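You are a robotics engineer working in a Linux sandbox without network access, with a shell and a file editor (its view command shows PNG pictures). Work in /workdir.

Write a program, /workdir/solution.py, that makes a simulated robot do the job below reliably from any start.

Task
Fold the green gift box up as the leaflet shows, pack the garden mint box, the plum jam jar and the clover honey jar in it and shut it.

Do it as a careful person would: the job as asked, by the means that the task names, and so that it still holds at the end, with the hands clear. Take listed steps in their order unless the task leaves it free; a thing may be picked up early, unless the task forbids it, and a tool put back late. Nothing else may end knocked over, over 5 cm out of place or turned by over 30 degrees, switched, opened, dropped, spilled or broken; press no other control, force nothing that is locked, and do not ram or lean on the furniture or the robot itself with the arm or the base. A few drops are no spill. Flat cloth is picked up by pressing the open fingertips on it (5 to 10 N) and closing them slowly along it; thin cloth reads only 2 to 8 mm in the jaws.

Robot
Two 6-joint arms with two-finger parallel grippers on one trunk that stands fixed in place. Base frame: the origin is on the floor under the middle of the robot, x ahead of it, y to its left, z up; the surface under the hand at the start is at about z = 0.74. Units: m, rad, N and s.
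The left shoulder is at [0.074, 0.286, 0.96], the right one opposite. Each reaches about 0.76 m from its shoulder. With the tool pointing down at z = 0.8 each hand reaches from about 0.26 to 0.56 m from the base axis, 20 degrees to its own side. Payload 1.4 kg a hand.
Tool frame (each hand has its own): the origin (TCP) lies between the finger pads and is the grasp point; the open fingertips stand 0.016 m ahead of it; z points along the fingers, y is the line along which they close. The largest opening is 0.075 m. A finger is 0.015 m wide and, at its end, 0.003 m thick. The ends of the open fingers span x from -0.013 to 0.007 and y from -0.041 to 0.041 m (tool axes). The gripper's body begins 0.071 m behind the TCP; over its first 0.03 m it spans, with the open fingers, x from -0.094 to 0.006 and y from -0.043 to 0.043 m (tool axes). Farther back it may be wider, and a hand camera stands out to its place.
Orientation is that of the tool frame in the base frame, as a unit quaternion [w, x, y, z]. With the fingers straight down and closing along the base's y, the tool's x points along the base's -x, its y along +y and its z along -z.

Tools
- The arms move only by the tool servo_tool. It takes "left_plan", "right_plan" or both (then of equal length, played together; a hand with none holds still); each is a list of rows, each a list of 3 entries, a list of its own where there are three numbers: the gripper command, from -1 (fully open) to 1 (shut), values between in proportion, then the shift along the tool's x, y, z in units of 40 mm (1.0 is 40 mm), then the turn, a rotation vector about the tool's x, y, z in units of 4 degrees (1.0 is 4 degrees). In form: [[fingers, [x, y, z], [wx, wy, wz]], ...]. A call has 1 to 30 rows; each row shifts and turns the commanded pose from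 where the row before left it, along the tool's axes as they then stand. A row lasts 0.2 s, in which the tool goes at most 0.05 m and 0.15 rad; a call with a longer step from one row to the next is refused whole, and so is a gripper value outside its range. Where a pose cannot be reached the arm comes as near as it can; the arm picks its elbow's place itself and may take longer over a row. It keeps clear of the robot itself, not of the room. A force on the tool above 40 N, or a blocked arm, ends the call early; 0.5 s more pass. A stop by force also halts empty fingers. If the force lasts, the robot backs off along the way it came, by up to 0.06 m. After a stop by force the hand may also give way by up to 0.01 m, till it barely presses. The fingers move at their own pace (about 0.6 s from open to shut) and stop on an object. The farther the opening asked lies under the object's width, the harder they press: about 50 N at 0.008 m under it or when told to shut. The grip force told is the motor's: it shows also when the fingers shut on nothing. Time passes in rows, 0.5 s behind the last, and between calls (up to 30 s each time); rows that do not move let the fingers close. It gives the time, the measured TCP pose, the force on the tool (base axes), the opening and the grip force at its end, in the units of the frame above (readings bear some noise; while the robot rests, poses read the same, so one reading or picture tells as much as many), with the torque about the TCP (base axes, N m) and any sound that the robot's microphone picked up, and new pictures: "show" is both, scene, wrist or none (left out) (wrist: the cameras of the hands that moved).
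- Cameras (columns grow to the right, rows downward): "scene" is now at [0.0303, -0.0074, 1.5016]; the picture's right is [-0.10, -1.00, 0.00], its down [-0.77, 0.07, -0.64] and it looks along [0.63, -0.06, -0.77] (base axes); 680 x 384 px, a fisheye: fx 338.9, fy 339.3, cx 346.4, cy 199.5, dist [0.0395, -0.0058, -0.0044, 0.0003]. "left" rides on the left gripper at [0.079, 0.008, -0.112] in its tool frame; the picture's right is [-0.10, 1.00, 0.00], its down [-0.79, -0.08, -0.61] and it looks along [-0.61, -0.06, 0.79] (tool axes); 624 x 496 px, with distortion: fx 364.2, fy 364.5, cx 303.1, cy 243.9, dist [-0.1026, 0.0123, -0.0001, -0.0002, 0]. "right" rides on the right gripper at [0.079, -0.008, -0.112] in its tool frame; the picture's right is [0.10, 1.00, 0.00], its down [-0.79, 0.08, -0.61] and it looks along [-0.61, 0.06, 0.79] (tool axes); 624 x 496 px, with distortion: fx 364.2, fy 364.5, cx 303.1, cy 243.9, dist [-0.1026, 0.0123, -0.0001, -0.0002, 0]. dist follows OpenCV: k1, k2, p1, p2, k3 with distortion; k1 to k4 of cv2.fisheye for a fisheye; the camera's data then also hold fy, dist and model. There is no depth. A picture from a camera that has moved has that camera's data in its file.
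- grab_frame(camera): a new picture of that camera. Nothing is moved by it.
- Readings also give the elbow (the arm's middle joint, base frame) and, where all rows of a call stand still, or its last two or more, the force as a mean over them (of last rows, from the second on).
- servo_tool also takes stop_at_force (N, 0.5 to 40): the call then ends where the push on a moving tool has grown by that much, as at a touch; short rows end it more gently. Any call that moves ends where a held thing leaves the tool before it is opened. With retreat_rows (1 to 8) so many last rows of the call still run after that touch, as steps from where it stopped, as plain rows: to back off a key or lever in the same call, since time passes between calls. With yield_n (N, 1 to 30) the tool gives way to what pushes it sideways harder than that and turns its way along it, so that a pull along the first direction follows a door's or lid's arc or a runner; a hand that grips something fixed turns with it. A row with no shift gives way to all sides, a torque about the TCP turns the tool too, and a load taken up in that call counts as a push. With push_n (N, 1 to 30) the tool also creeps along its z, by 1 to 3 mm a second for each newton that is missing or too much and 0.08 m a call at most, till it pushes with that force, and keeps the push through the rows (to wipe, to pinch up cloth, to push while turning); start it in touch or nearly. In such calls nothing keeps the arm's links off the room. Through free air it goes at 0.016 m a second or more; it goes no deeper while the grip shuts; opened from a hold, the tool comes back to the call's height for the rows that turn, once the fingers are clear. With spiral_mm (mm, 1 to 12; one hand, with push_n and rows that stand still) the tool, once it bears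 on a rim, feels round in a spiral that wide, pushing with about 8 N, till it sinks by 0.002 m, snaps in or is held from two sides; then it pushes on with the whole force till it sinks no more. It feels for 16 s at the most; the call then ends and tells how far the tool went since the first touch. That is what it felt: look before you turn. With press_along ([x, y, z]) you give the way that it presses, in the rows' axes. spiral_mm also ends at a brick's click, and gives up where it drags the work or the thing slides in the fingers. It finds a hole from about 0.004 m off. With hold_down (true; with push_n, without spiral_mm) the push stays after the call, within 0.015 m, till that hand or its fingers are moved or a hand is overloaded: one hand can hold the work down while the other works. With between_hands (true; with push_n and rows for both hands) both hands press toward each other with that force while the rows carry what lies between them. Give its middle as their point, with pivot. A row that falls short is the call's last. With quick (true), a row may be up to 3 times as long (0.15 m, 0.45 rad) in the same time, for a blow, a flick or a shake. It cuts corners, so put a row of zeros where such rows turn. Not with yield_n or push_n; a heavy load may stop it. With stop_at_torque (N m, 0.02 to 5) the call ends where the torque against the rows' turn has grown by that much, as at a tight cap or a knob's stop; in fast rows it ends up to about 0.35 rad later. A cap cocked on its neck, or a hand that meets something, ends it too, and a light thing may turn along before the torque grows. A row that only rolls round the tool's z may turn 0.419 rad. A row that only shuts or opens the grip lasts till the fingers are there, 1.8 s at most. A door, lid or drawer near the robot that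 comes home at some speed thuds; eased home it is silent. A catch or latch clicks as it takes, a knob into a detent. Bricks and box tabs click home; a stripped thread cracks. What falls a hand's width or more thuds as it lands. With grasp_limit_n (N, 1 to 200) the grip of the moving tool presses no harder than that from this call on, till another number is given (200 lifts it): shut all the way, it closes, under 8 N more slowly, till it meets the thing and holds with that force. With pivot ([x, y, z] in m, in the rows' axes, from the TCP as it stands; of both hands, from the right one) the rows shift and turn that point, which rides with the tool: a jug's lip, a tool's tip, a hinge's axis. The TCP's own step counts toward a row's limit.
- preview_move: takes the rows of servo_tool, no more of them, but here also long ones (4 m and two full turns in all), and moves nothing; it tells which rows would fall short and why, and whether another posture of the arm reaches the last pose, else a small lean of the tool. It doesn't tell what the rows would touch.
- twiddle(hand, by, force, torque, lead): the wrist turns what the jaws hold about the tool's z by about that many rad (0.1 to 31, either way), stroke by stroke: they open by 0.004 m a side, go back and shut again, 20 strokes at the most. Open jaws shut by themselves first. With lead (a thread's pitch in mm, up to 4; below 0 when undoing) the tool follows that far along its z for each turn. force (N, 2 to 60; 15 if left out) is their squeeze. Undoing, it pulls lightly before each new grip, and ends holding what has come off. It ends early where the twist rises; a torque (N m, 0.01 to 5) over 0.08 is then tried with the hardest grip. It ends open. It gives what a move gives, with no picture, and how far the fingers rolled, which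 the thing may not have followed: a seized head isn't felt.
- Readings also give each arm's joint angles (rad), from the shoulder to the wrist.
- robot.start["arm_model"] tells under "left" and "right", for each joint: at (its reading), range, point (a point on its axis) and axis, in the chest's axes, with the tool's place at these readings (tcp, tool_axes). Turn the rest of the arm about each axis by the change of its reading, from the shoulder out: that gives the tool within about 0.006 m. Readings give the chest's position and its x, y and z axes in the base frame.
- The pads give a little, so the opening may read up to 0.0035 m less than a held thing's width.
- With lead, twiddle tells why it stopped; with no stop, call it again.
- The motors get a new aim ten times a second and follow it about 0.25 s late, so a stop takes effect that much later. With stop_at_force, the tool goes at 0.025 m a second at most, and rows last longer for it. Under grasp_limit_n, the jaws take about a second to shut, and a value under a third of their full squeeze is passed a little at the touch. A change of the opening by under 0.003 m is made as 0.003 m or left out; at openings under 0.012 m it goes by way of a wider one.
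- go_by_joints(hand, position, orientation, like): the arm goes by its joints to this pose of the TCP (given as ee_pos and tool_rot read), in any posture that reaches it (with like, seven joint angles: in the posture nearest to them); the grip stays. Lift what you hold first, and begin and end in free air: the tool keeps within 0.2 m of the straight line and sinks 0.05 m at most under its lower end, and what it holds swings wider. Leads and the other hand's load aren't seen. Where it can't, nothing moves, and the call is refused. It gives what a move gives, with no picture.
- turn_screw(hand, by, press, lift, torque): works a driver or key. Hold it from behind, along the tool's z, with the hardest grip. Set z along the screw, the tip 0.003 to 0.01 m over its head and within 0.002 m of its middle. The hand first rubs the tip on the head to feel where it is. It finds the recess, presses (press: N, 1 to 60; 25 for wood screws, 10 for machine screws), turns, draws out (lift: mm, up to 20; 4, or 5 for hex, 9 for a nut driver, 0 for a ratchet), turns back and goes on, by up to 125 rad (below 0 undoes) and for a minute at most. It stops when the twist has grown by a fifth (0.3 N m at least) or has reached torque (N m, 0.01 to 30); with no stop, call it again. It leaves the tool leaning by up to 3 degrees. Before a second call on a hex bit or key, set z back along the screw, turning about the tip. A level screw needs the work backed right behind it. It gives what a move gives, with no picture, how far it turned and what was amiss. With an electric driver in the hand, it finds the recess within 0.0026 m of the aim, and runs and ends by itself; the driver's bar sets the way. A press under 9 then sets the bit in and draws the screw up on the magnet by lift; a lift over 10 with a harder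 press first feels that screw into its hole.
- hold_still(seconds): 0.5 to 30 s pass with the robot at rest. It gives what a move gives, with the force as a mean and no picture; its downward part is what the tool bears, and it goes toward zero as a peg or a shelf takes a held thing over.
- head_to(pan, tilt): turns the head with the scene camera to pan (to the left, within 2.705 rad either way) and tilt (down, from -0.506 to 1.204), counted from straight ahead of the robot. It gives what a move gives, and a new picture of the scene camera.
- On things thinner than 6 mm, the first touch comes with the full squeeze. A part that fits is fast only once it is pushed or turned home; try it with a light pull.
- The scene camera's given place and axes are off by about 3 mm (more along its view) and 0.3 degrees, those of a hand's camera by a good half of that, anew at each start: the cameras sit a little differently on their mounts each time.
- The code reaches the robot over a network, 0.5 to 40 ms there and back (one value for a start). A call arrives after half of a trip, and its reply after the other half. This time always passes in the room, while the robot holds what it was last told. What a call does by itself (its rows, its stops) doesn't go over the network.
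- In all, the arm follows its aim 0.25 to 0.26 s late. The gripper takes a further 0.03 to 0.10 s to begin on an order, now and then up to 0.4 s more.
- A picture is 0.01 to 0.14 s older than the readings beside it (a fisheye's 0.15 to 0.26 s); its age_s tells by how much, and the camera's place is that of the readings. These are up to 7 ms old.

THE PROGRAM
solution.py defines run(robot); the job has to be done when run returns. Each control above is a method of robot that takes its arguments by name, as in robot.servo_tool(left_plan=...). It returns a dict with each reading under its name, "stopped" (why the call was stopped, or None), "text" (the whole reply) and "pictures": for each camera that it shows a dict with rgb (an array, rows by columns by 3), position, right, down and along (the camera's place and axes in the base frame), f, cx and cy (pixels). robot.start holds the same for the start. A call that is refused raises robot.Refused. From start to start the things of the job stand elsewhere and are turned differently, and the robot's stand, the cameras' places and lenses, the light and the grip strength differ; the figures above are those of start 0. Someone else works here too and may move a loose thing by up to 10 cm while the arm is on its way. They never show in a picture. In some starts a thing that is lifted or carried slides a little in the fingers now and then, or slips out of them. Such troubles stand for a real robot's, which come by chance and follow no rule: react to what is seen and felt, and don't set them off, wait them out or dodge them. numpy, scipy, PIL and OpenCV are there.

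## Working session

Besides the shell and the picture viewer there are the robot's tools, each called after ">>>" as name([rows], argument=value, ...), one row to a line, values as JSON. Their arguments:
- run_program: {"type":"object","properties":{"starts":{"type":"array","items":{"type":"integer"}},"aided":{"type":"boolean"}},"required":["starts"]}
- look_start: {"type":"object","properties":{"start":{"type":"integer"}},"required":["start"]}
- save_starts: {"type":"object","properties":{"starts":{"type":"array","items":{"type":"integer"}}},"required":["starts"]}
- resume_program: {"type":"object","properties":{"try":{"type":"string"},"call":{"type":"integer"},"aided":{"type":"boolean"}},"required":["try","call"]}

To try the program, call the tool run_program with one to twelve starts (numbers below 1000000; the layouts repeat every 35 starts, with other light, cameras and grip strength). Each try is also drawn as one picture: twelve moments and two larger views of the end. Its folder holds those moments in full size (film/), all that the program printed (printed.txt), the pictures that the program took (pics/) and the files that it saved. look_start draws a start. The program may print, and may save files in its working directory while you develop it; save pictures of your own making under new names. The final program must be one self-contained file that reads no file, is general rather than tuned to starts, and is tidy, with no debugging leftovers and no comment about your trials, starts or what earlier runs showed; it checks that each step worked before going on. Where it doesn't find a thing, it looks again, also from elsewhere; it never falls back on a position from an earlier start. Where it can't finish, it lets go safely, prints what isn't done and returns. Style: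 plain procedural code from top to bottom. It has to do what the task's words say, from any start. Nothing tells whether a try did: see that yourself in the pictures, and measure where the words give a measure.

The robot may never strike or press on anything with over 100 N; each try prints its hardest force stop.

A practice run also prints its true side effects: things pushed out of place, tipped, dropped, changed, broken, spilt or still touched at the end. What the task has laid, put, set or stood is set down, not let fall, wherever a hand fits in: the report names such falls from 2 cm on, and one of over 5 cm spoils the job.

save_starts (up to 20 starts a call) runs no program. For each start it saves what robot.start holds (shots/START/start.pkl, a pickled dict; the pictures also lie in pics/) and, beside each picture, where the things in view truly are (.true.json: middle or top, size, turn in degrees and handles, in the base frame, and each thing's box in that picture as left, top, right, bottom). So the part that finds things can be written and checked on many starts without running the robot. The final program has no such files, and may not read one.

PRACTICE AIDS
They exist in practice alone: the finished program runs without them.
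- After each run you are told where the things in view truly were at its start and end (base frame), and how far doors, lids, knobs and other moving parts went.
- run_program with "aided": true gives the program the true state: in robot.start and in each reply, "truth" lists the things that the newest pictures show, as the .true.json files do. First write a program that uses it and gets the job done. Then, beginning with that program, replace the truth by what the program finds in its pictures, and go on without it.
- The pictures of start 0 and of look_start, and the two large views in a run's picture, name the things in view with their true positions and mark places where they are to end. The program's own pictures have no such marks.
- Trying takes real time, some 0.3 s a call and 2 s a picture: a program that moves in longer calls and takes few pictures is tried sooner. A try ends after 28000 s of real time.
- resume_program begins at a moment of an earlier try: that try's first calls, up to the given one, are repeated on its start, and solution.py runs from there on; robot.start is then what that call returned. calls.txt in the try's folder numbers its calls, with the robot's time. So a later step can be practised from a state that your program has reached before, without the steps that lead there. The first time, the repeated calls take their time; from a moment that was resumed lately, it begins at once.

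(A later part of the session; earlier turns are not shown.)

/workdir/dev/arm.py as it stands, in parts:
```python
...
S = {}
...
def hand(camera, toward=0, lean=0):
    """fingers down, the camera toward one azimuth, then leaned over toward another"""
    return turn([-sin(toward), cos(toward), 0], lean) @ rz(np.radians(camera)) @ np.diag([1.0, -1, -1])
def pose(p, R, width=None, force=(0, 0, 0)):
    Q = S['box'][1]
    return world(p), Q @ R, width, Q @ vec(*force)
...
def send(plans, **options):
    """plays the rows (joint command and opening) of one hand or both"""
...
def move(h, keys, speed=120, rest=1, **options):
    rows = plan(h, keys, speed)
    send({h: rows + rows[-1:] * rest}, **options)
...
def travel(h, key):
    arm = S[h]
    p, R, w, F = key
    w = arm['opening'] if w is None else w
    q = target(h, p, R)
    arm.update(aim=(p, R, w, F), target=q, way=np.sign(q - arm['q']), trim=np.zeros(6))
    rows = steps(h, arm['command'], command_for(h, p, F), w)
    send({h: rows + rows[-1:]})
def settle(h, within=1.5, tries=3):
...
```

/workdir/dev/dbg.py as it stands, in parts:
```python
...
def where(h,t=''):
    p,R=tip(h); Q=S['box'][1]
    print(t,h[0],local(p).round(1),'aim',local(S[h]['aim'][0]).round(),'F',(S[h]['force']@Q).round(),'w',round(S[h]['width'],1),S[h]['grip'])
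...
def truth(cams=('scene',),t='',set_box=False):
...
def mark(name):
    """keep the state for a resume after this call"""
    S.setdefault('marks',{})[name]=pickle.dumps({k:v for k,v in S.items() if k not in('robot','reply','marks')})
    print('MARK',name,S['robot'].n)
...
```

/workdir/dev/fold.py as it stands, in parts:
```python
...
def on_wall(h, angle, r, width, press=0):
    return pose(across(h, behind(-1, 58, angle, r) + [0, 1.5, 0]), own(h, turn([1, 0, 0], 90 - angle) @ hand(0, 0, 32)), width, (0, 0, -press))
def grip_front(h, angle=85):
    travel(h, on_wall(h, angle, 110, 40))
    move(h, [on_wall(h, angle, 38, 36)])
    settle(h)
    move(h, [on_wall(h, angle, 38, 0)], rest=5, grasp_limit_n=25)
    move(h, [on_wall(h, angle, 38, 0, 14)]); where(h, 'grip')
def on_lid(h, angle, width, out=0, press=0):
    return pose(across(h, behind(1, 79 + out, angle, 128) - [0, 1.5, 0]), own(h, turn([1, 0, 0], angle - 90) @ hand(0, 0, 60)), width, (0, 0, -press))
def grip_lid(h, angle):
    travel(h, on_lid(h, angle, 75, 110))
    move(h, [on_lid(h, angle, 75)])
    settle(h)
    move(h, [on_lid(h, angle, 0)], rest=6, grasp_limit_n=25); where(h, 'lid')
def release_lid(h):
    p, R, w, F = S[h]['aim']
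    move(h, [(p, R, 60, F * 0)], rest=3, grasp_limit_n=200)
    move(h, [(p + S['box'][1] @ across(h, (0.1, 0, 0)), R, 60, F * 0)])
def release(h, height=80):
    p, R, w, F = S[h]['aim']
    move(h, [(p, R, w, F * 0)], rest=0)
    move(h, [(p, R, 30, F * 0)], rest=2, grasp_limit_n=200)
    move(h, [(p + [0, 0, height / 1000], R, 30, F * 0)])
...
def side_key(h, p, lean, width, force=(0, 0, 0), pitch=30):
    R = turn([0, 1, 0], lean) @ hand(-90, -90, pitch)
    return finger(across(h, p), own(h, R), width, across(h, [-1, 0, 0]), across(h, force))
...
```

View /workdir/runs/039_start5/film.png

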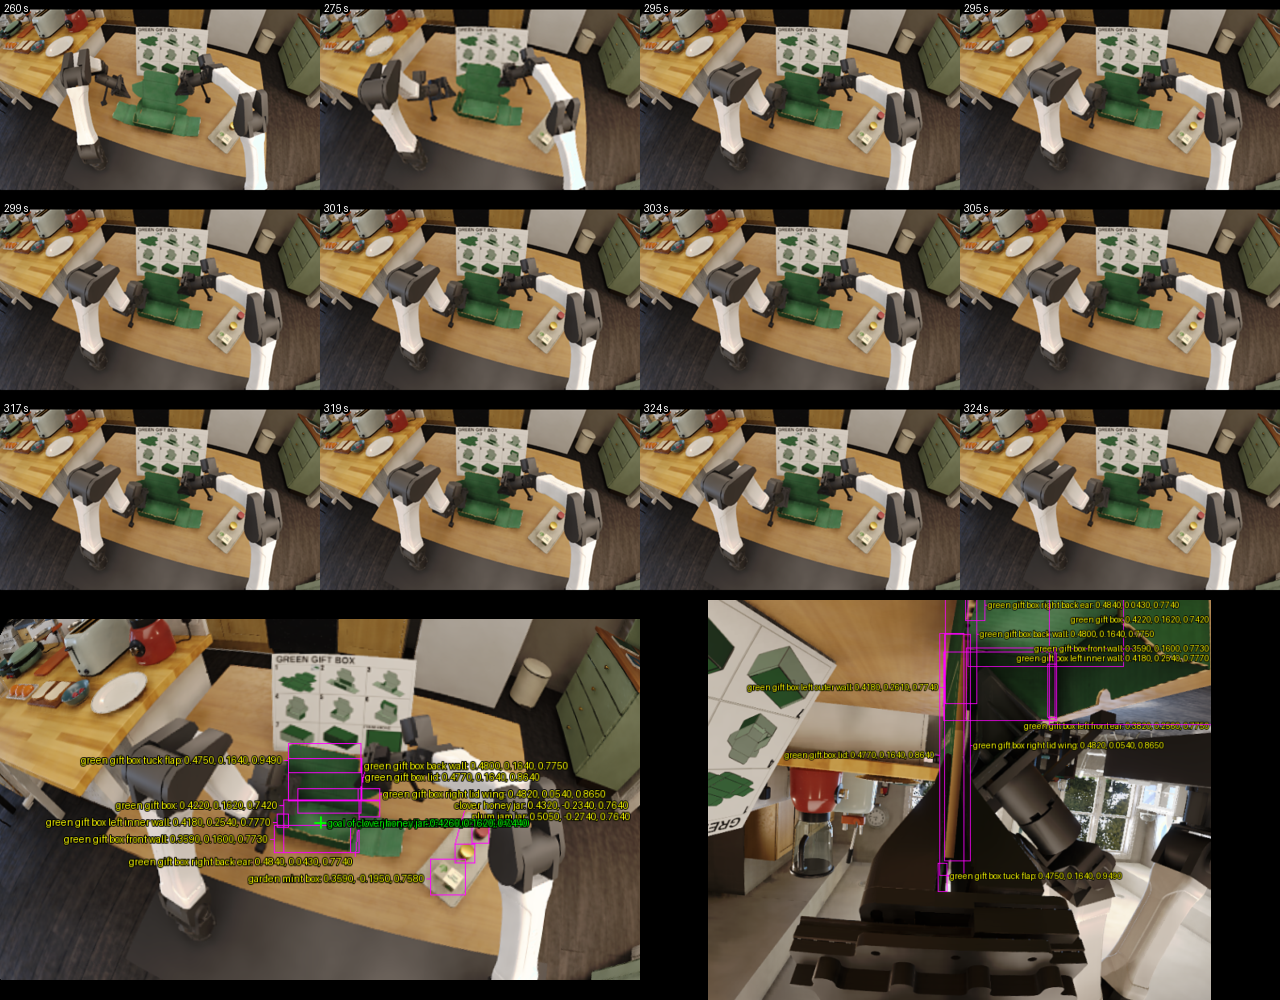

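```bash
cd /workdir/dev
cat > e23.py <<'EOF'
def main(robot):
    h='left'
    move(h,[side_key(h,(86,20,30),0,18,pitch=48)],rest=4,grasp_limit_n=200); where(h,'up')
    release_lid('right'); truth(set_box=True)
    travel('right',pose((200,-60,150),hand(0,0,40),40))
    grip_front('right',83); truth(set_box=True)
    move('right',[on_wall('right',93,38,0,14)]); settle('right'); truth(set_box=True)
    for f in (5,15,25,33,40):
        move(h,[side_key(h,(88,24,19),0,13,(0,2,-f),pitch=50)],speed=30,rest=2); where(h,'press'); truth(('scene',))
        if S[h]['force'][2]>30: break
    p,R,w,F=S[h]['aim']
    move(h,[(p,R,0,F)],rest=6,grasp_limit_n=20); where(h,'squeeze'); truth(('scene',))
    mark('r')
    move(h,[side_key(h,(86,20,25),0,18,pitch=48)],rest=4,grasp_limit_n=200); where(h,'up'); truth(('scene',))
    move(h,[side_key(h,(75,20,25),0,40,pitch=48)],rest=4); move(h,[side_key(h,(85,-10,110),0,40,pitch=40)]); where(h,'open'); truth(('scene',h))
    release('right'); truth(('scene',h))
    mark('s')
EOF
./mk e23.py 039 r
```

```text
sim time 33
main:475 l.plate/left front ear 9
main:478 l.plate/left front ear 9
resume 039_start5 233
```

>>> resume_program(try="039_start5", call=233, aided=true)

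```text
start 5: the program ran to its end; ended at 359 s after 41 calls; force stops 0; side effects: none; picture: runs/040_start5/film.png
truly, at the start (base frame, m): green gift box middle [0.359, 0.138, 0.741], turned -82.0 degrees; garden mint box middle [0.359, -0.195, 0.758], turned 62.0 degrees; green gift box inside top [0.363, 0.138, 0.743], turned -82.0 degrees; plum jam jar middle [0.505, -0.274, 0.764], turned 62.0 degrees; clover honey jar middle [0.432, -0.234, 0.764], turned 62.0 degrees; green gift box front wall middle [0.27, 0.125, 0.741], turned to 0.0 degrees (shut 90.0, open 0.0); green gift box right front ear middle [0.288, 0.005, 0.741], turned to -0.0 degrees (shut 90.0, open 0.0); green gift box right outer wall middle [0.378, 0.009, 0.741], turned to -0.0 degrees (shut 90.0, open 0.0); green gift box right wall top middle [0.383, -0.026, 0.741], turned to 0.0 degrees (shut 90.0, open 0.0); green gift box back wall middle [0.449, 0.151, 0.741], turned to -0.0 degrees (shut 90.0, open 0.0); preserves tray middle [0.43, -0.233, 0.745], turned 62.0 degrees; green gift box right back ear middle [0.465, 0.03, 0.741], turned to 0.0 degrees (shut 90.0, open 0.0); green gift box right inner wall middle [0.388, -0.06, 0.741], turned to 0.0 degrees (shut 90.0, open 0.0); green gift box left front ear middle [0.253, 0.245, 0.741], turned to -0.0 degrees (shut 90.0, open 0.0); green gift box left outer wall middle [0.34, 0.266, 0.741], turned to -0.0 degrees (shut 90.0, open 0.0); green gift box left back ear middle [0.43, 0.27, 0.741], turned to 0.0 degrees (shut 90.0, open 0.0)
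truly, at the end (base frame, m): green gift box middle [0.418, 0.164, 0.741], turned -88.0 degrees; garden mint box middle [0.359, -0.195, 0.758], turned 62.0 degrees; green gift box inside top [0.422, 0.164, 0.743], turned -88.0 degrees; clover honey jar middle [0.432, -0.234, 0.764], turned 62.0 degrees; green gift box left inner wall middle [0.415, 0.271, 0.806], turned to 72.0 degrees (shut 90.0, open 0.0); green gift box left wall top middle [0.414, 0.301, 0.794], turned to 40.5 degrees (shut 90.0, open 0.0); green gift box left lid wing middle [0.486, 0.275, 0.862], turned to 17.7 degrees (shut 90.0, open 0.0); green gift box left front ear middle [0.379, 0.261, 0.775], turned to 81.5 degrees (shut 90.0, open 0.0); green gift box left outer wall middle [0.415, 0.282, 0.766], turned to 51.5 degrees (shut 90.0, open 0.0); green gift box right front ear middle [0.385, 0.065, 0.775], turned to 84.1 degrees (shut 90.0, open 0.0); green gift box left back ear middle [0.453, 0.264, 0.775], turned to 80.0 degrees (shut 90.0, open 0.0); green gift box front wall middle [0.356, 0.162, 0.773], turned to 83.2 degrees (shut 90.0, open 0.0); green gift box lid middle [0.496, 0.166, 0.861], turned to -0.4 degrees (shut 90.0, open 0.0); green gift box right lid wing middle [0.502, 0.056, 0.861], turned to -5.9 degrees (shut 90.0, open 0.0); green gift box right outer wall middle [0.422, 0.034, 0.742], turned to 0.5 degrees (shut 90.0, open 0.0); green gift box back wall middle [0.482, 0.166, 0.773], turned to 81.3 degrees (shut 90.0, open 0.0)
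truly, parts that move: green gift box front wall turns from 90 (shut) to 0 (open) degrees: 0 at the start, 0 to 91.6 on the way, 83.2 at the end; green gift box right front ear turns from 90 (shut) to 0 (open) degrees: -0 at the start, -0 to 84.1 on the way, 84.1 at the end; green gift box right outer wall turns from 90 (shut) to 0 (open) degrees: -0 at the start, -0 to 0.5 on the way, 0.5 at the end; green gift box right wall top turns from 90 (shut) to 0 (open) degrees: 0 at the start, -0.4 to 0 on the way, -0.4 at the end; green gift box back wall turns from 90 (shut) to 0 (open) degrees: -0 at the start, -0 to 91.2 on the way, 81.3 at the end; green gift box right back ear turns from 90 (shut) to 0 (open) degrees: 0 at the start, -0.8 to 0 on the way, -0.7 at the end; green gift box right inner wall turns from 90 (shut) to 0 (open) degrees: 0 at the start, 0 to 21.6 on the way, 21.6 at the end; green gift box left front ear turns from 90 (shut) to 0 (open) degrees: -0 at the start, -0 to 90.5 on the way, 81.5 at the end
```

```bash
cd /workdir/dev && ./pr 040 | cut -c1-170
```

```text
== /workdir/runs/040_start5
up l [-93.2 16.7 29.5] aim [-95. 25. 35.] F [1. -1. -2.] w 19.0 0.8
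 T #4 ([0.417, 0.164, 0.742], -88.0, 0) B=90 F=83 lfe=89 liw=104 llw=16 low=89 lwt=65 rbe=-1 riw=22 rlw=-6
grip r [60.5 -66.1 35.1] aim [58. -64. 39.] F [-1. -0. 12.] w 2.8 28.1
 T #13 ([0.418, 0.164, 0.742], -88.0, 0) B=90 F=83 lfe=89 liw=104 llw=17 low=89 lwt=64 rbe=-1 rfe=84 riw=22 rlw=-6
 T #18 ([0.418, 0.164, 0.741], -88.0, 0) B=90 F=91 lfe=90 liw=104 llw=17 low=89 lwt=64 rbe=-1 rfe=84 rlw=-6
press l [-93.4 24.9 20.6] aim [-94. 28. 24.] F [-0. 0. 3.] w 11.8 0.9
 T #20 ([0.418, 0.164, 0.741], -88.0, 0) B=85 F=91 lfe=90 liw=114 llw=18 low=90 lwt=63 rbe=-1 rfe=84 riw=22
press l [-95.3 24.3 19.6] aim [-94. 28. 24.] F [0. -1. 9.] w 11.6 0.8
 T #22 ([0.418, 0.164, 0.741], -88.0, 0) B=84 F=91 lfe=90 liw=112 llw=18 low=90 lwt=65 rbe=-1 rfe=84 riw=22
press l [-94.6 23.9 19.] aim [-94. 28. 24.] F [-1. -3. 19.] w 11.6 0.3
 T #24 ([0.418, 0.164, 0.741], -88.0, 0) B=84 F=91 lfe=90 liw=108 llw=18 low=90 lwt=70 rbe=-1 rfe=84 riw=22
press l [-94.9 20.3 15.1] aim [-94. 28. 24.] F [-1. -4. 25.] w 11.6 0.3
 T #26 ([0.418, 0.164, 0.741], -88.0, 0) B=84 F=91 lfe=90 liw=107 llw=18 low=90 lwt=70 rbe=-1 rfe=84 riw=22
press l [-95.4 18.2 13.4] aim [-94. 28. 24.] F [-1. -4. 29.] w 11.6 0.3
 T #28 ([0.418, 0.164, 0.741], -88.0, 0) B=84 F=91 lfe=90 liw=107 llw=18 low=90 lwt=70 rbe=-1 rfe=84 riw=22
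squeeze l [-95.2 18.4 13.5] aim [-94. 28. 24.] F [-3. -3. 32.] w 10.4 17.7
 T #30 ([0.418, 0.164, 0.741], -88.0, 0) B=84 F=91 lfe=90 liw=108 llw=18 low=90 lwt=70 rbe=-1 rfe=84 riw=22
MARK r 30
up l [-93.9 15.6 23.2] aim [-95. 25. 30.] F [1. -1. -2.] w 19.2 0.6
 T #32 ([0.418, 0.164, 0.741], -88.0, 0) B=84 F=91 lfe=90 liw=106 llw=18 low=90 lwt=65 rbe=-1 rfe=84 riw=22
open l [-106. -3.7 116.1] aim [-105. -5. 114.] F [0. -0. -2.] w 40.0 0.1
 T #36 ([0.418, 0.164, 0.741], -88.0, 0) B=83 F=92 lfe=89 liw=78 llw=18 low=85 lwt=49 rbe=-1 rfe=84 riw=22
 T #41 ([0.418, 0.164, 0.741], -88.0, 0) B=81 F=83 lfe=82 liw=72 llw=18 low=52 lwt=40 rbe=-1 rfe=84 rlw=-6
MARK s 41
```

```bash
cd /workdir/dev && cat > e23.py <<'EOF'
def main(robot):
    h='left'
    p,R,w,F=S[h]['aim']
    for g in (40,3,40,3):
        move(h,[(p,R,0,F)],rest=6,grasp_limit_n=g); where(h,'squeeze'); truth(('scene',))
    move(h,[(p,R,0,F*0.1)],rest=6,grasp_limit_n=6); where(h,'light'); truth(('scene',))
    move(h,[(p,R,0,F)],rest=6,grasp_limit_n=6); where(h,'press'); truth(('scene',))
    mark('r')
    move(h,[side_key(h,(86,20,25),0,18,pitch=48)],rest=4,grasp_limit_n=200); where(h,'up'); truth(('scene',))
    move(h,[side_key(h,(75,20,25),0,40,pitch=48)],rest=4); move(h,[side_key(h,(85,-10,110),0,40,pitch=40)]); where(h,'open'); truth(('scene',h))
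    release('right'); truth(('scene',h))
    mark('s')
EOF
./mk e23.py 040 r
```

```text
sim time 24
main:471 l.plate/left front ear 9
main:472 l.plate/left front ear 9
main:473 l.plate/left front ear 9
resume 040_start5 263
```

>>> resume_program(try="040_start5", call=263, aided=true)

```text
start 5: the program ran to its end; ended at 374 s after 23 calls; force stops 0; side effects: none; picture: runs/041_start5/film.png
truly, at the start (base frame, m): green gift box middle [0.359, 0.138, 0.741], turned -82.0 degrees; garden mint box middle [0.359, -0.195, 0.758], turned 62.0 degrees; green gift box inside top [0.363, 0.138, 0.743], turned -82.0 degrees; plum jam jar middle [0.505, -0.274, 0.764], turned 62.0 degrees; clover honey jar middle [0.432, -0.234, 0.764], turned 62.0 degrees; green gift box front wall middle [0.27, 0.125, 0.741], turned to 0.0 degrees (shut 90.0, open 0.0); green gift box right front ear middle [0.288, 0.005, 0.741], turned to -0.0 degrees (shut 90.0, open 0.0); green gift box right outer wall middle [0.378, 0.009, 0.741], turned to -0.0 degrees (shut 90.0, open 0.0); green gift box right wall top middle [0.383, -0.026, 0.741], turned to 0.0 degrees (shut 90.0, open 0.0); green gift box back wall middle [0.449, 0.151, 0.741], turned to -0.0 degrees (shut 90.0, open 0.0); preserves tray middle [0.43, -0.233, 0.745], turned 62.0 degrees; green gift box right back ear middle [0.465, 0.03, 0.741], turned to 0.0 degrees (shut 90.0, open 0.0); green gift box right inner wall middle [0.388, -0.06, 0.741], turned to 0.0 degrees (shut 90.0, open 0.0); green gift box left front ear middle [0.253, 0.245, 0.741], turned to -0.0 degrees (shut 90.0, open 0.0); green gift box left outer wall middle [0.34, 0.266, 0.741], turned to -0.0 degrees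 (shut 90.0, open 0.0); green gift box left back ear middle [0.43, 0.27, 0.741], turned to 0.0 degrees (shut 90.0, open 0.0)
truly, at the end (base frame, m): green gift box middle [0.419, 0.164, 0.741], turned -88.0 degrees; garden mint box middle [0.359, -0.195, 0.758], turned 62.0 degrees; green gift box inside top [0.423, 0.164, 0.743], turned -88.0 degrees; clover honey jar middle [0.432, -0.234, 0.764], turned 62.0 degrees; green gift box left inner wall middle [0.415, 0.271, 0.806], turned to 72.0 degrees (shut 90.0, open 0.0); green gift box left wall top middle [0.415, 0.301, 0.794], turned to 40.4 degrees (shut 90.0, open 0.0); green gift box left lid wing middle [0.486, 0.275, 0.862], turned to 17.7 degrees (shut 90.0, open 0.0); green gift box left front ear middle [0.379, 0.261, 0.775], turned to 81.5 degrees (shut 90.0, open 0.0); green gift box left outer wall middle [0.415, 0.282, 0.766], turned to 51.5 degrees (shut 90.0, open 0.0); green gift box right front ear middle [0.385, 0.065, 0.775], turned to 84.1 degrees (shut 90.0, open 0.0); green gift box left back ear middle [0.454, 0.264, 0.775], turned to 80.0 degrees (shut 90.0, open 0.0); green gift box front wall middle [0.356, 0.162, 0.773], turned to 83.2 degrees (shut 90.0, open 0.0); green gift box right lid wing middle [0.502, 0.056, 0.861], turned to -5.9 degrees (shut 90.0, open 0.0); green gift box lid middle [0.496, 0.166, 0.861], turned to -0.4 degrees (shut 90.0, open 0.0); green gift box right outer wall middle [0.422, 0.034, 0.742], turned to 0.5 degrees (shut 90.0, open 0.0); green gift box back wall middle [0.482, 0.166, 0.773], turned to 81.3 degrees (shut 90.0, open 0.0)
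truly, parts that move: green gift box front wall turns from 90 (shut) to 0 (open) degrees: 0 at the start, 0 to 91.5 on the way, 83.2 at the end; green gift box right front ear turns from 90 (shut) to 0 (open) degrees: -0 at the start, -0 to 84.1 on the way, 84.1 at the end; green gift box right outer wall turns from 90 (shut) to 0 (open) degrees: -0 at the start, -0 to 0.5 on the way, 0.5 at the end; green gift box right wall top turns from 90 (shut) to 0 (open) degrees: 0 at the start, -0.4 to 0 on the way, -0.4 at the end; green gift box back wall turns from 90 (shut) to 0 (open) degrees: -0 at the start, -0 to 91.2 on the way, 81.3 at the end; green gift box right back ear turns from 90 (shut) to 0 (open) degrees: 0 at the start, -0.7 to 0 on the way, -0.7 at the end; green gift box right inner wall turns from 90 (shut) to 0 (open) degrees: 0 at the start, 0 to 21.6 on the way, 21.6 at the end; green gift box left front ear turns from 90 (shut) to 0 (open) degrees: -0 at the start, -0 to 89.8 on the way, 81.5 at the end
```

```bash
cd /workdir/dev && ./pr 041 | cut -c1-170
```

```text
== /workdir/runs/041_start5
squeeze l [-96.2 18.5 13.5] aim [-94. 28. 24.] F [-3. -3. 33.] w 8.8 28.4
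 T #2 ([0.418, 0.164, 0.741], -88.0, 0) B=84 F=91 lfe=90 liw=110 llw=18 low=90 lwt=70 rbe=-1 rfe=84 riw=22
squeeze l [-95.8 18.4 13.5] aim [-94. 28. 24.] F [-0. -2. 30.] w 9.2 7.2
 T #4 ([0.418, 0.164, 0.741], -88.0, 0) B=84 F=91 lfe=90 liw=110 llw=18 low=90 lwt=70 rbe=-1 rfe=84 riw=22
squeeze l [-95.9 18.4 13.5] aim [-94. 28. 24.] F [-2. -2. 30.] w 8.8 30.3
 T #6 ([0.418, 0.164, 0.741], -88.0, 0) B=84 F=91 lfe=90 liw=110 llw=18 low=90 lwt=70 rbe=-1 rfe=84 riw=22
squeeze l [-96. 18.4 13.5] aim [-94. 28. 24.] F [0. -3. 29.] w 9.0 7.3
 T #8 ([0.418, 0.164, 0.741], -88.0, 0) B=84 F=91 lfe=90 liw=109 llw=18 low=90 lwt=71 rbe=-1 rfe=84 riw=22
light l [-94.5 27.2 22.3] aim [-94. 28. 24.] F [-0. -4. 4.] w 9.2 7.2
 T #10 ([0.418, 0.164, 0.741], -88.0, 0) B=84 F=91 lfe=90 liw=111 llw=18 low=90 lwt=69 rbe=-1 rfe=84 riw=22
press l [-96. 18.4 13.2] aim [-94. 28. 24.] F [-1. -3. 31.] w 9.2 7.5
 T #12 ([0.418, 0.164, 0.741], -88.0, 0) B=84 F=91 lfe=90 liw=110 llw=18 low=90 lwt=70 rbe=-1 rfe=84 riw=22
MARK r 12
up l [-94.2 15.7 23.4] aim [-95. 25. 30.] F [1. -1. -2.] w 19.0 0.2
 T #14 ([0.418, 0.164, 0.741], -88.0, 0) B=84 F=91 lfe=90 liw=106 llw=18 low=90 lwt=65 rbe=-1 rfe=84 riw=22
open l [-106.4 -4.9 116.5] aim [-105. -5. 114.] F [1. 1. -2.] w 40.0 0.1
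 T #18 ([0.418, 0.164, 0.741], -88.0, 0) B=83 F=92 lfe=89 liw=79 llw=18 low=86 lwt=50 rbe=-1 rfe=84 riw=22
 T #23 ([0.419, 0.164, 0.741], -88.0, 0) B=81 F=83 lfe=82 liw=72 llw=18 low=52 lwt=40 rbe=-1 rfe=84 rlw=-6
MARK s 23
```

```bash
cd /workdir/dev && cat > e23.py <<'EOF'
def main(robot):
    h='left'
    p,R,w,F=S[h]['aim']
    F=F*1.15
    for g,w in ((40,0),(200,15),(12,0),(1,0),(200,15)):
        move(h,[(p,R,w,F)],rest=6,grasp_limit_n=g); where(h,'squeeze'); a=truth(('scene',h))
    move(h,[(p,R,0,F*0)],rest=6,grasp_limit_n=12); where(h,'light'); truth(('scene',))
    release('right'); truth(('scene',))
    travel('right',pose((230,-20,150),hand(0,0,40),75))
    grip_lid('right',84); move('right',[on_lid('right',93,0,press=3)]); settle('right'); truth()
    for g,w in ((12,0),(200,13),(40,0),(200,15)):
        move(h,[(p,R,w,F)],rest=6,grasp_limit_n=g); where(h,'squeeze'); a=truth(('scene',h))
    mark('r')
    move(h,[side_key(h,(86,20,25),0,18,pitch=48)],rest=4,grasp_limit_n=200); where(h,'up'); truth(('scene',))
    move('right',[on_lid('right',80,0)]); truth()
    move(h,[side_key(h,(75,20,25),0,40,pitch=48)],rest=4); where(h,'open'); truth(('scene',h))
    mark('s')
EOF
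./mk e23.py 040 r
```

```text
sim time 40
main:472 l.plate/left front ear 9
main:473 l.plate/left front ear 9
main:478 l.plate/left front ear 9
resume 040_start5 263
```

>>> resume_program(try="040_start5", call=263, aided=true)

```text
start 5: the program ran to its end; ended at 354 s after 7 calls; force stops 1, the hardest at 42 N; side effects: gift box front is still touched; gift box left side is still touched; gift box left inner is still touched; gift box left roll is still touched; picture: runs/042_start5/film.png
truly, at the start (base frame, m): green gift box middle [0.359, 0.138, 0.741], turned -82.0 degrees; garden mint box middle [0.359, -0.195, 0.758], turned 62.0 degrees; green gift box inside top [0.363, 0.138, 0.743], turned -82.0 degrees; plum jam jar middle [0.505, -0.274, 0.764], turned 62.0 degrees; clover honey jar middle [0.432, -0.234, 0.764], turned 62.0 degrees; green gift box front wall middle [0.27, 0.125, 0.741], turned to 0.0 degrees (shut 90.0, open 0.0); green gift box right front ear middle [0.288, 0.005, 0.741], turned to -0.0 degrees (shut 90.0, open 0.0); green gift box right outer wall middle [0.378, 0.009, 0.741], turned to -0.0 degrees (shut 90.0, open 0.0); green gift box right wall top middle [0.383, -0.026, 0.741], turned to 0.0 degrees (shut 90.0, open 0.0); green gift box back wall middle [0.449, 0.151, 0.741], turned to -0.0 degrees (shut 90.0, open 0.0); preserves tray middle [0.43, -0.233, 0.745], turned 62.0 degrees; green gift box right back ear middle [0.465, 0.03, 0.741], turned to 0.0 degrees (shut 90.0, open 0.0); green gift box right inner wall middle [0.388, -0.06, 0.741], turned to 0.0 degrees (shut 90.0, open 0.0); green gift box left front ear middle [0.253, 0.245, 0.741], turned to -0.0 degrees (shut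 90.0, open 0.0); green gift box left outer wall middle [0.34, 0.266, 0.741], turned to -0.0 degrees (shut 90.0, open 0.0); green gift box left back ear middle [0.43, 0.27, 0.741], turned to 0.0 degrees (shut 90.0, open 0.0)
truly, at the end (base frame, m): green gift box middle [0.418, 0.164, 0.741], turned -88.0 degrees; garden mint box middle [0.359, -0.195, 0.758], turned 62.0 degrees; green gift box left outer wall middle [0.415, 0.262, 0.773], turned to 89.9 degrees (shut 90.0, open 0.0); green gift box left inner wall middle [0.416, 0.255, 0.776], turned to 109.1 degrees (shut 90.0, open 0.0); green gift box left back ear middle [0.452, 0.26, 0.774], turned to 89.6 degrees (shut 90.0, open 0.0); green gift box left wall top middle [0.416, 0.259, 0.806], turned to 69.4 degrees (shut 90.0, open 0.0); green gift box right front ear middle [0.389, 0.065, 0.771], turned to 84.1 degrees (shut 90.0, open 0.0); green gift box left front ear middle [0.384, 0.258, 0.771], turned to 89.6 degrees (shut 90.0, open 0.0); green gift box front wall middle [0.36, 0.162, 0.773], turned to 91.4 degrees (shut 90.0, open 0.0); green gift box right outer wall middle [0.422, 0.034, 0.742], turned to 0.5 degrees (shut 90.0, open 0.0); green gift box left lid wing middle [0.48, 0.275, 0.863], turned to 17.7 degrees (shut 90.0, open 0.0); green gift box back wall middle [0.481, 0.165, 0.773], turned to 84.1 degrees (shut 90.0, open 0.0); green gift box right wall top middle [0.423, -0.001, 0.742], turned to -0.4 degrees (shut 90.0, open 0.0); green gift box right back ear middle [0.484, 0.044, 0.771], turned to -0.7 degrees (shut 90.0, open 0.0); green gift box lid middle [0.49, 0.166, 0.861], turned to -0.4 degrees (shut 90.0, open 0.0); green gift box right inner wall middle [0.424, -0.033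, 0.754], turned to 21.6 degrees (shut 90.0, open 0.0)
truly, parts that move: green gift box front wall turns from 90 (shut) to 0 (open) degrees: 0 at the start, 0 to 91.4 on the way, 91.4 at the end; green gift box right front ear turns from 90 (shut) to 0 (open) degrees: -0 at the start, -0 to 84.1 on the way, 84.1 at the end; green gift box right outer wall turns from 90 (shut) to 0 (open) degrees: -0 at the start, -0 to 0.5 on the way, 0.5 at the end; green gift box right wall top turns from 90 (shut) to 0 (open) degrees: 0 at the start, -0.4 to 0 on the way, -0.4 at the end; green gift box back wall turns from 90 (shut) to 0 (open) degrees: -0 at the start, -0 to 84.1 on the way, 84.1 at the end; green gift box right back ear turns from 90 (shut) to 0 (open) degrees: 0 at the start, -0.7 to 0 on the way, -0.7 at the end; green gift box right inner wall turns from 90 (shut) to 0 (open) degrees: 0 at the start, 0 to 21.6 on the way, 21.6 at the end; green gift box left front ear turns from 90 (shut) to 0 (open) degrees: -0 at the start, -0 to 89.6 on the way, 89.6 at the end
Traceback (most recent call last):
  File "solution.py", line 463, in run
    try: main(robot)
         ~~~~^^^^^^^
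  File "solution.py", line 472, in main
    move(h,[(p,R,w,F)],rest=6,grasp_limit_n=g); where(h,'squeeze'); a=truth(('scene',h))
    ~~~~^^^^^^^^^^^^^^^^^^^^^^^^^^^^^^^^^^^^^^
  File "solution.py", line 192, in move
    send({h: rows + rows[-1:] * rest}, **options)
    ~~~~^^^^^^^^^^^^^^^^^^^^^^^^^^^^^^^^^^^^^^^^^
  File "solution.py", line 139, in send
    raise RuntimeError(str(reply['stopped']) + ' '.join(l for l in reply['text'].split('\n') if 'reach' in l))
RuntimeError: stopped in row 1 (left hand): the force on the tool passed its limit at 42 N (the readings are from after the stop); the commanded pose is now the measured one
```

```bash
cd /workdir/dev && ./pr 042 | cut -c1-170
```

```text
== /workdir/runs/042_start5
squeeze l [-96.2 18.3 13.3] aim [-94. 28. 24.] F [-3. -3. 37.] w 8.8 28.9
 T #3 ([0.418, 0.164, 0.741], -88.0, 0) B=84 F=91 lbe=90 lfe=90 liw=110 llw=18 low=90 lwt=70 rbe=-1 rfe=84 riw=22
squeeze l [-94.6 17.9 12.9] aim [-94. 28. 24.] F [-1. -5. 35.] w 14.8 0.1
 T #6 ([0.418, 0.164, 0.741], -88.0, 0) B=84 F=91 lbe=90 lfe=90 liw=108 llw=18 low=90 lwt=70 rbe=-1 rfe=84 riw=22
Traceback (most recent call last):
 File "solution.py", line 463, in run
 try: main(robot)
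 ~~~~^^^^^^^
 File "solution.py", line 472, in main
 move(h,[(p,R,w,F)],rest=6,grasp_limit_n=g); where(h,'squeeze'); a=truth(('scene',h))
 ~~~~^^^^^^^^^^^^^^^^^^^^^^^^^^^^^^^^^^^^^^
 File "solution.py", line 192, in move
 send({h: rows + rows[-1:] * rest}, **options)
 ~~~~^^^^^^^^^^^^^^^^^^^^^^^^^^^^^^^^^^^^^^^^^
 File "solution.py", line 139, in send
 raise RuntimeError(str(reply['stopped']) + ' '.join(l for l in reply['text'].split('\n') if 'reach' in l))
RuntimeError: stopped in row 1 (left hand): the force on the tool passed its limit at 42 N (the readings are from after the stop); the commanded pose is now the measured 
```

```bash
cd /workdir; ls; ls dev
```

```text
__pycache__
dev
pics
runs
shots
solution.py
start0
arm.py
ba.py
base.py
blank0.py
blank1.py
cal.pkl
cal2.pkl
cam.py
chk.py
dbg.py
e12.py
e13.py
e14.py
e15.py
e16.py
e17.py
e18.py
e19.py
e20.py
e21.py
e22.py
e23.py
fold.py
g1.py
g2.py
g3.py
g4.py
g5.py
g6.py
g7.py
geo.py
kin.py
lay.py
lg.py
log.pkl
marks.pkl
mk
motion.py
old
ortho.png
out.txt
pr
pvx.pkl
sh.py
t.jpg
t.png
t2.png
vis.py
```

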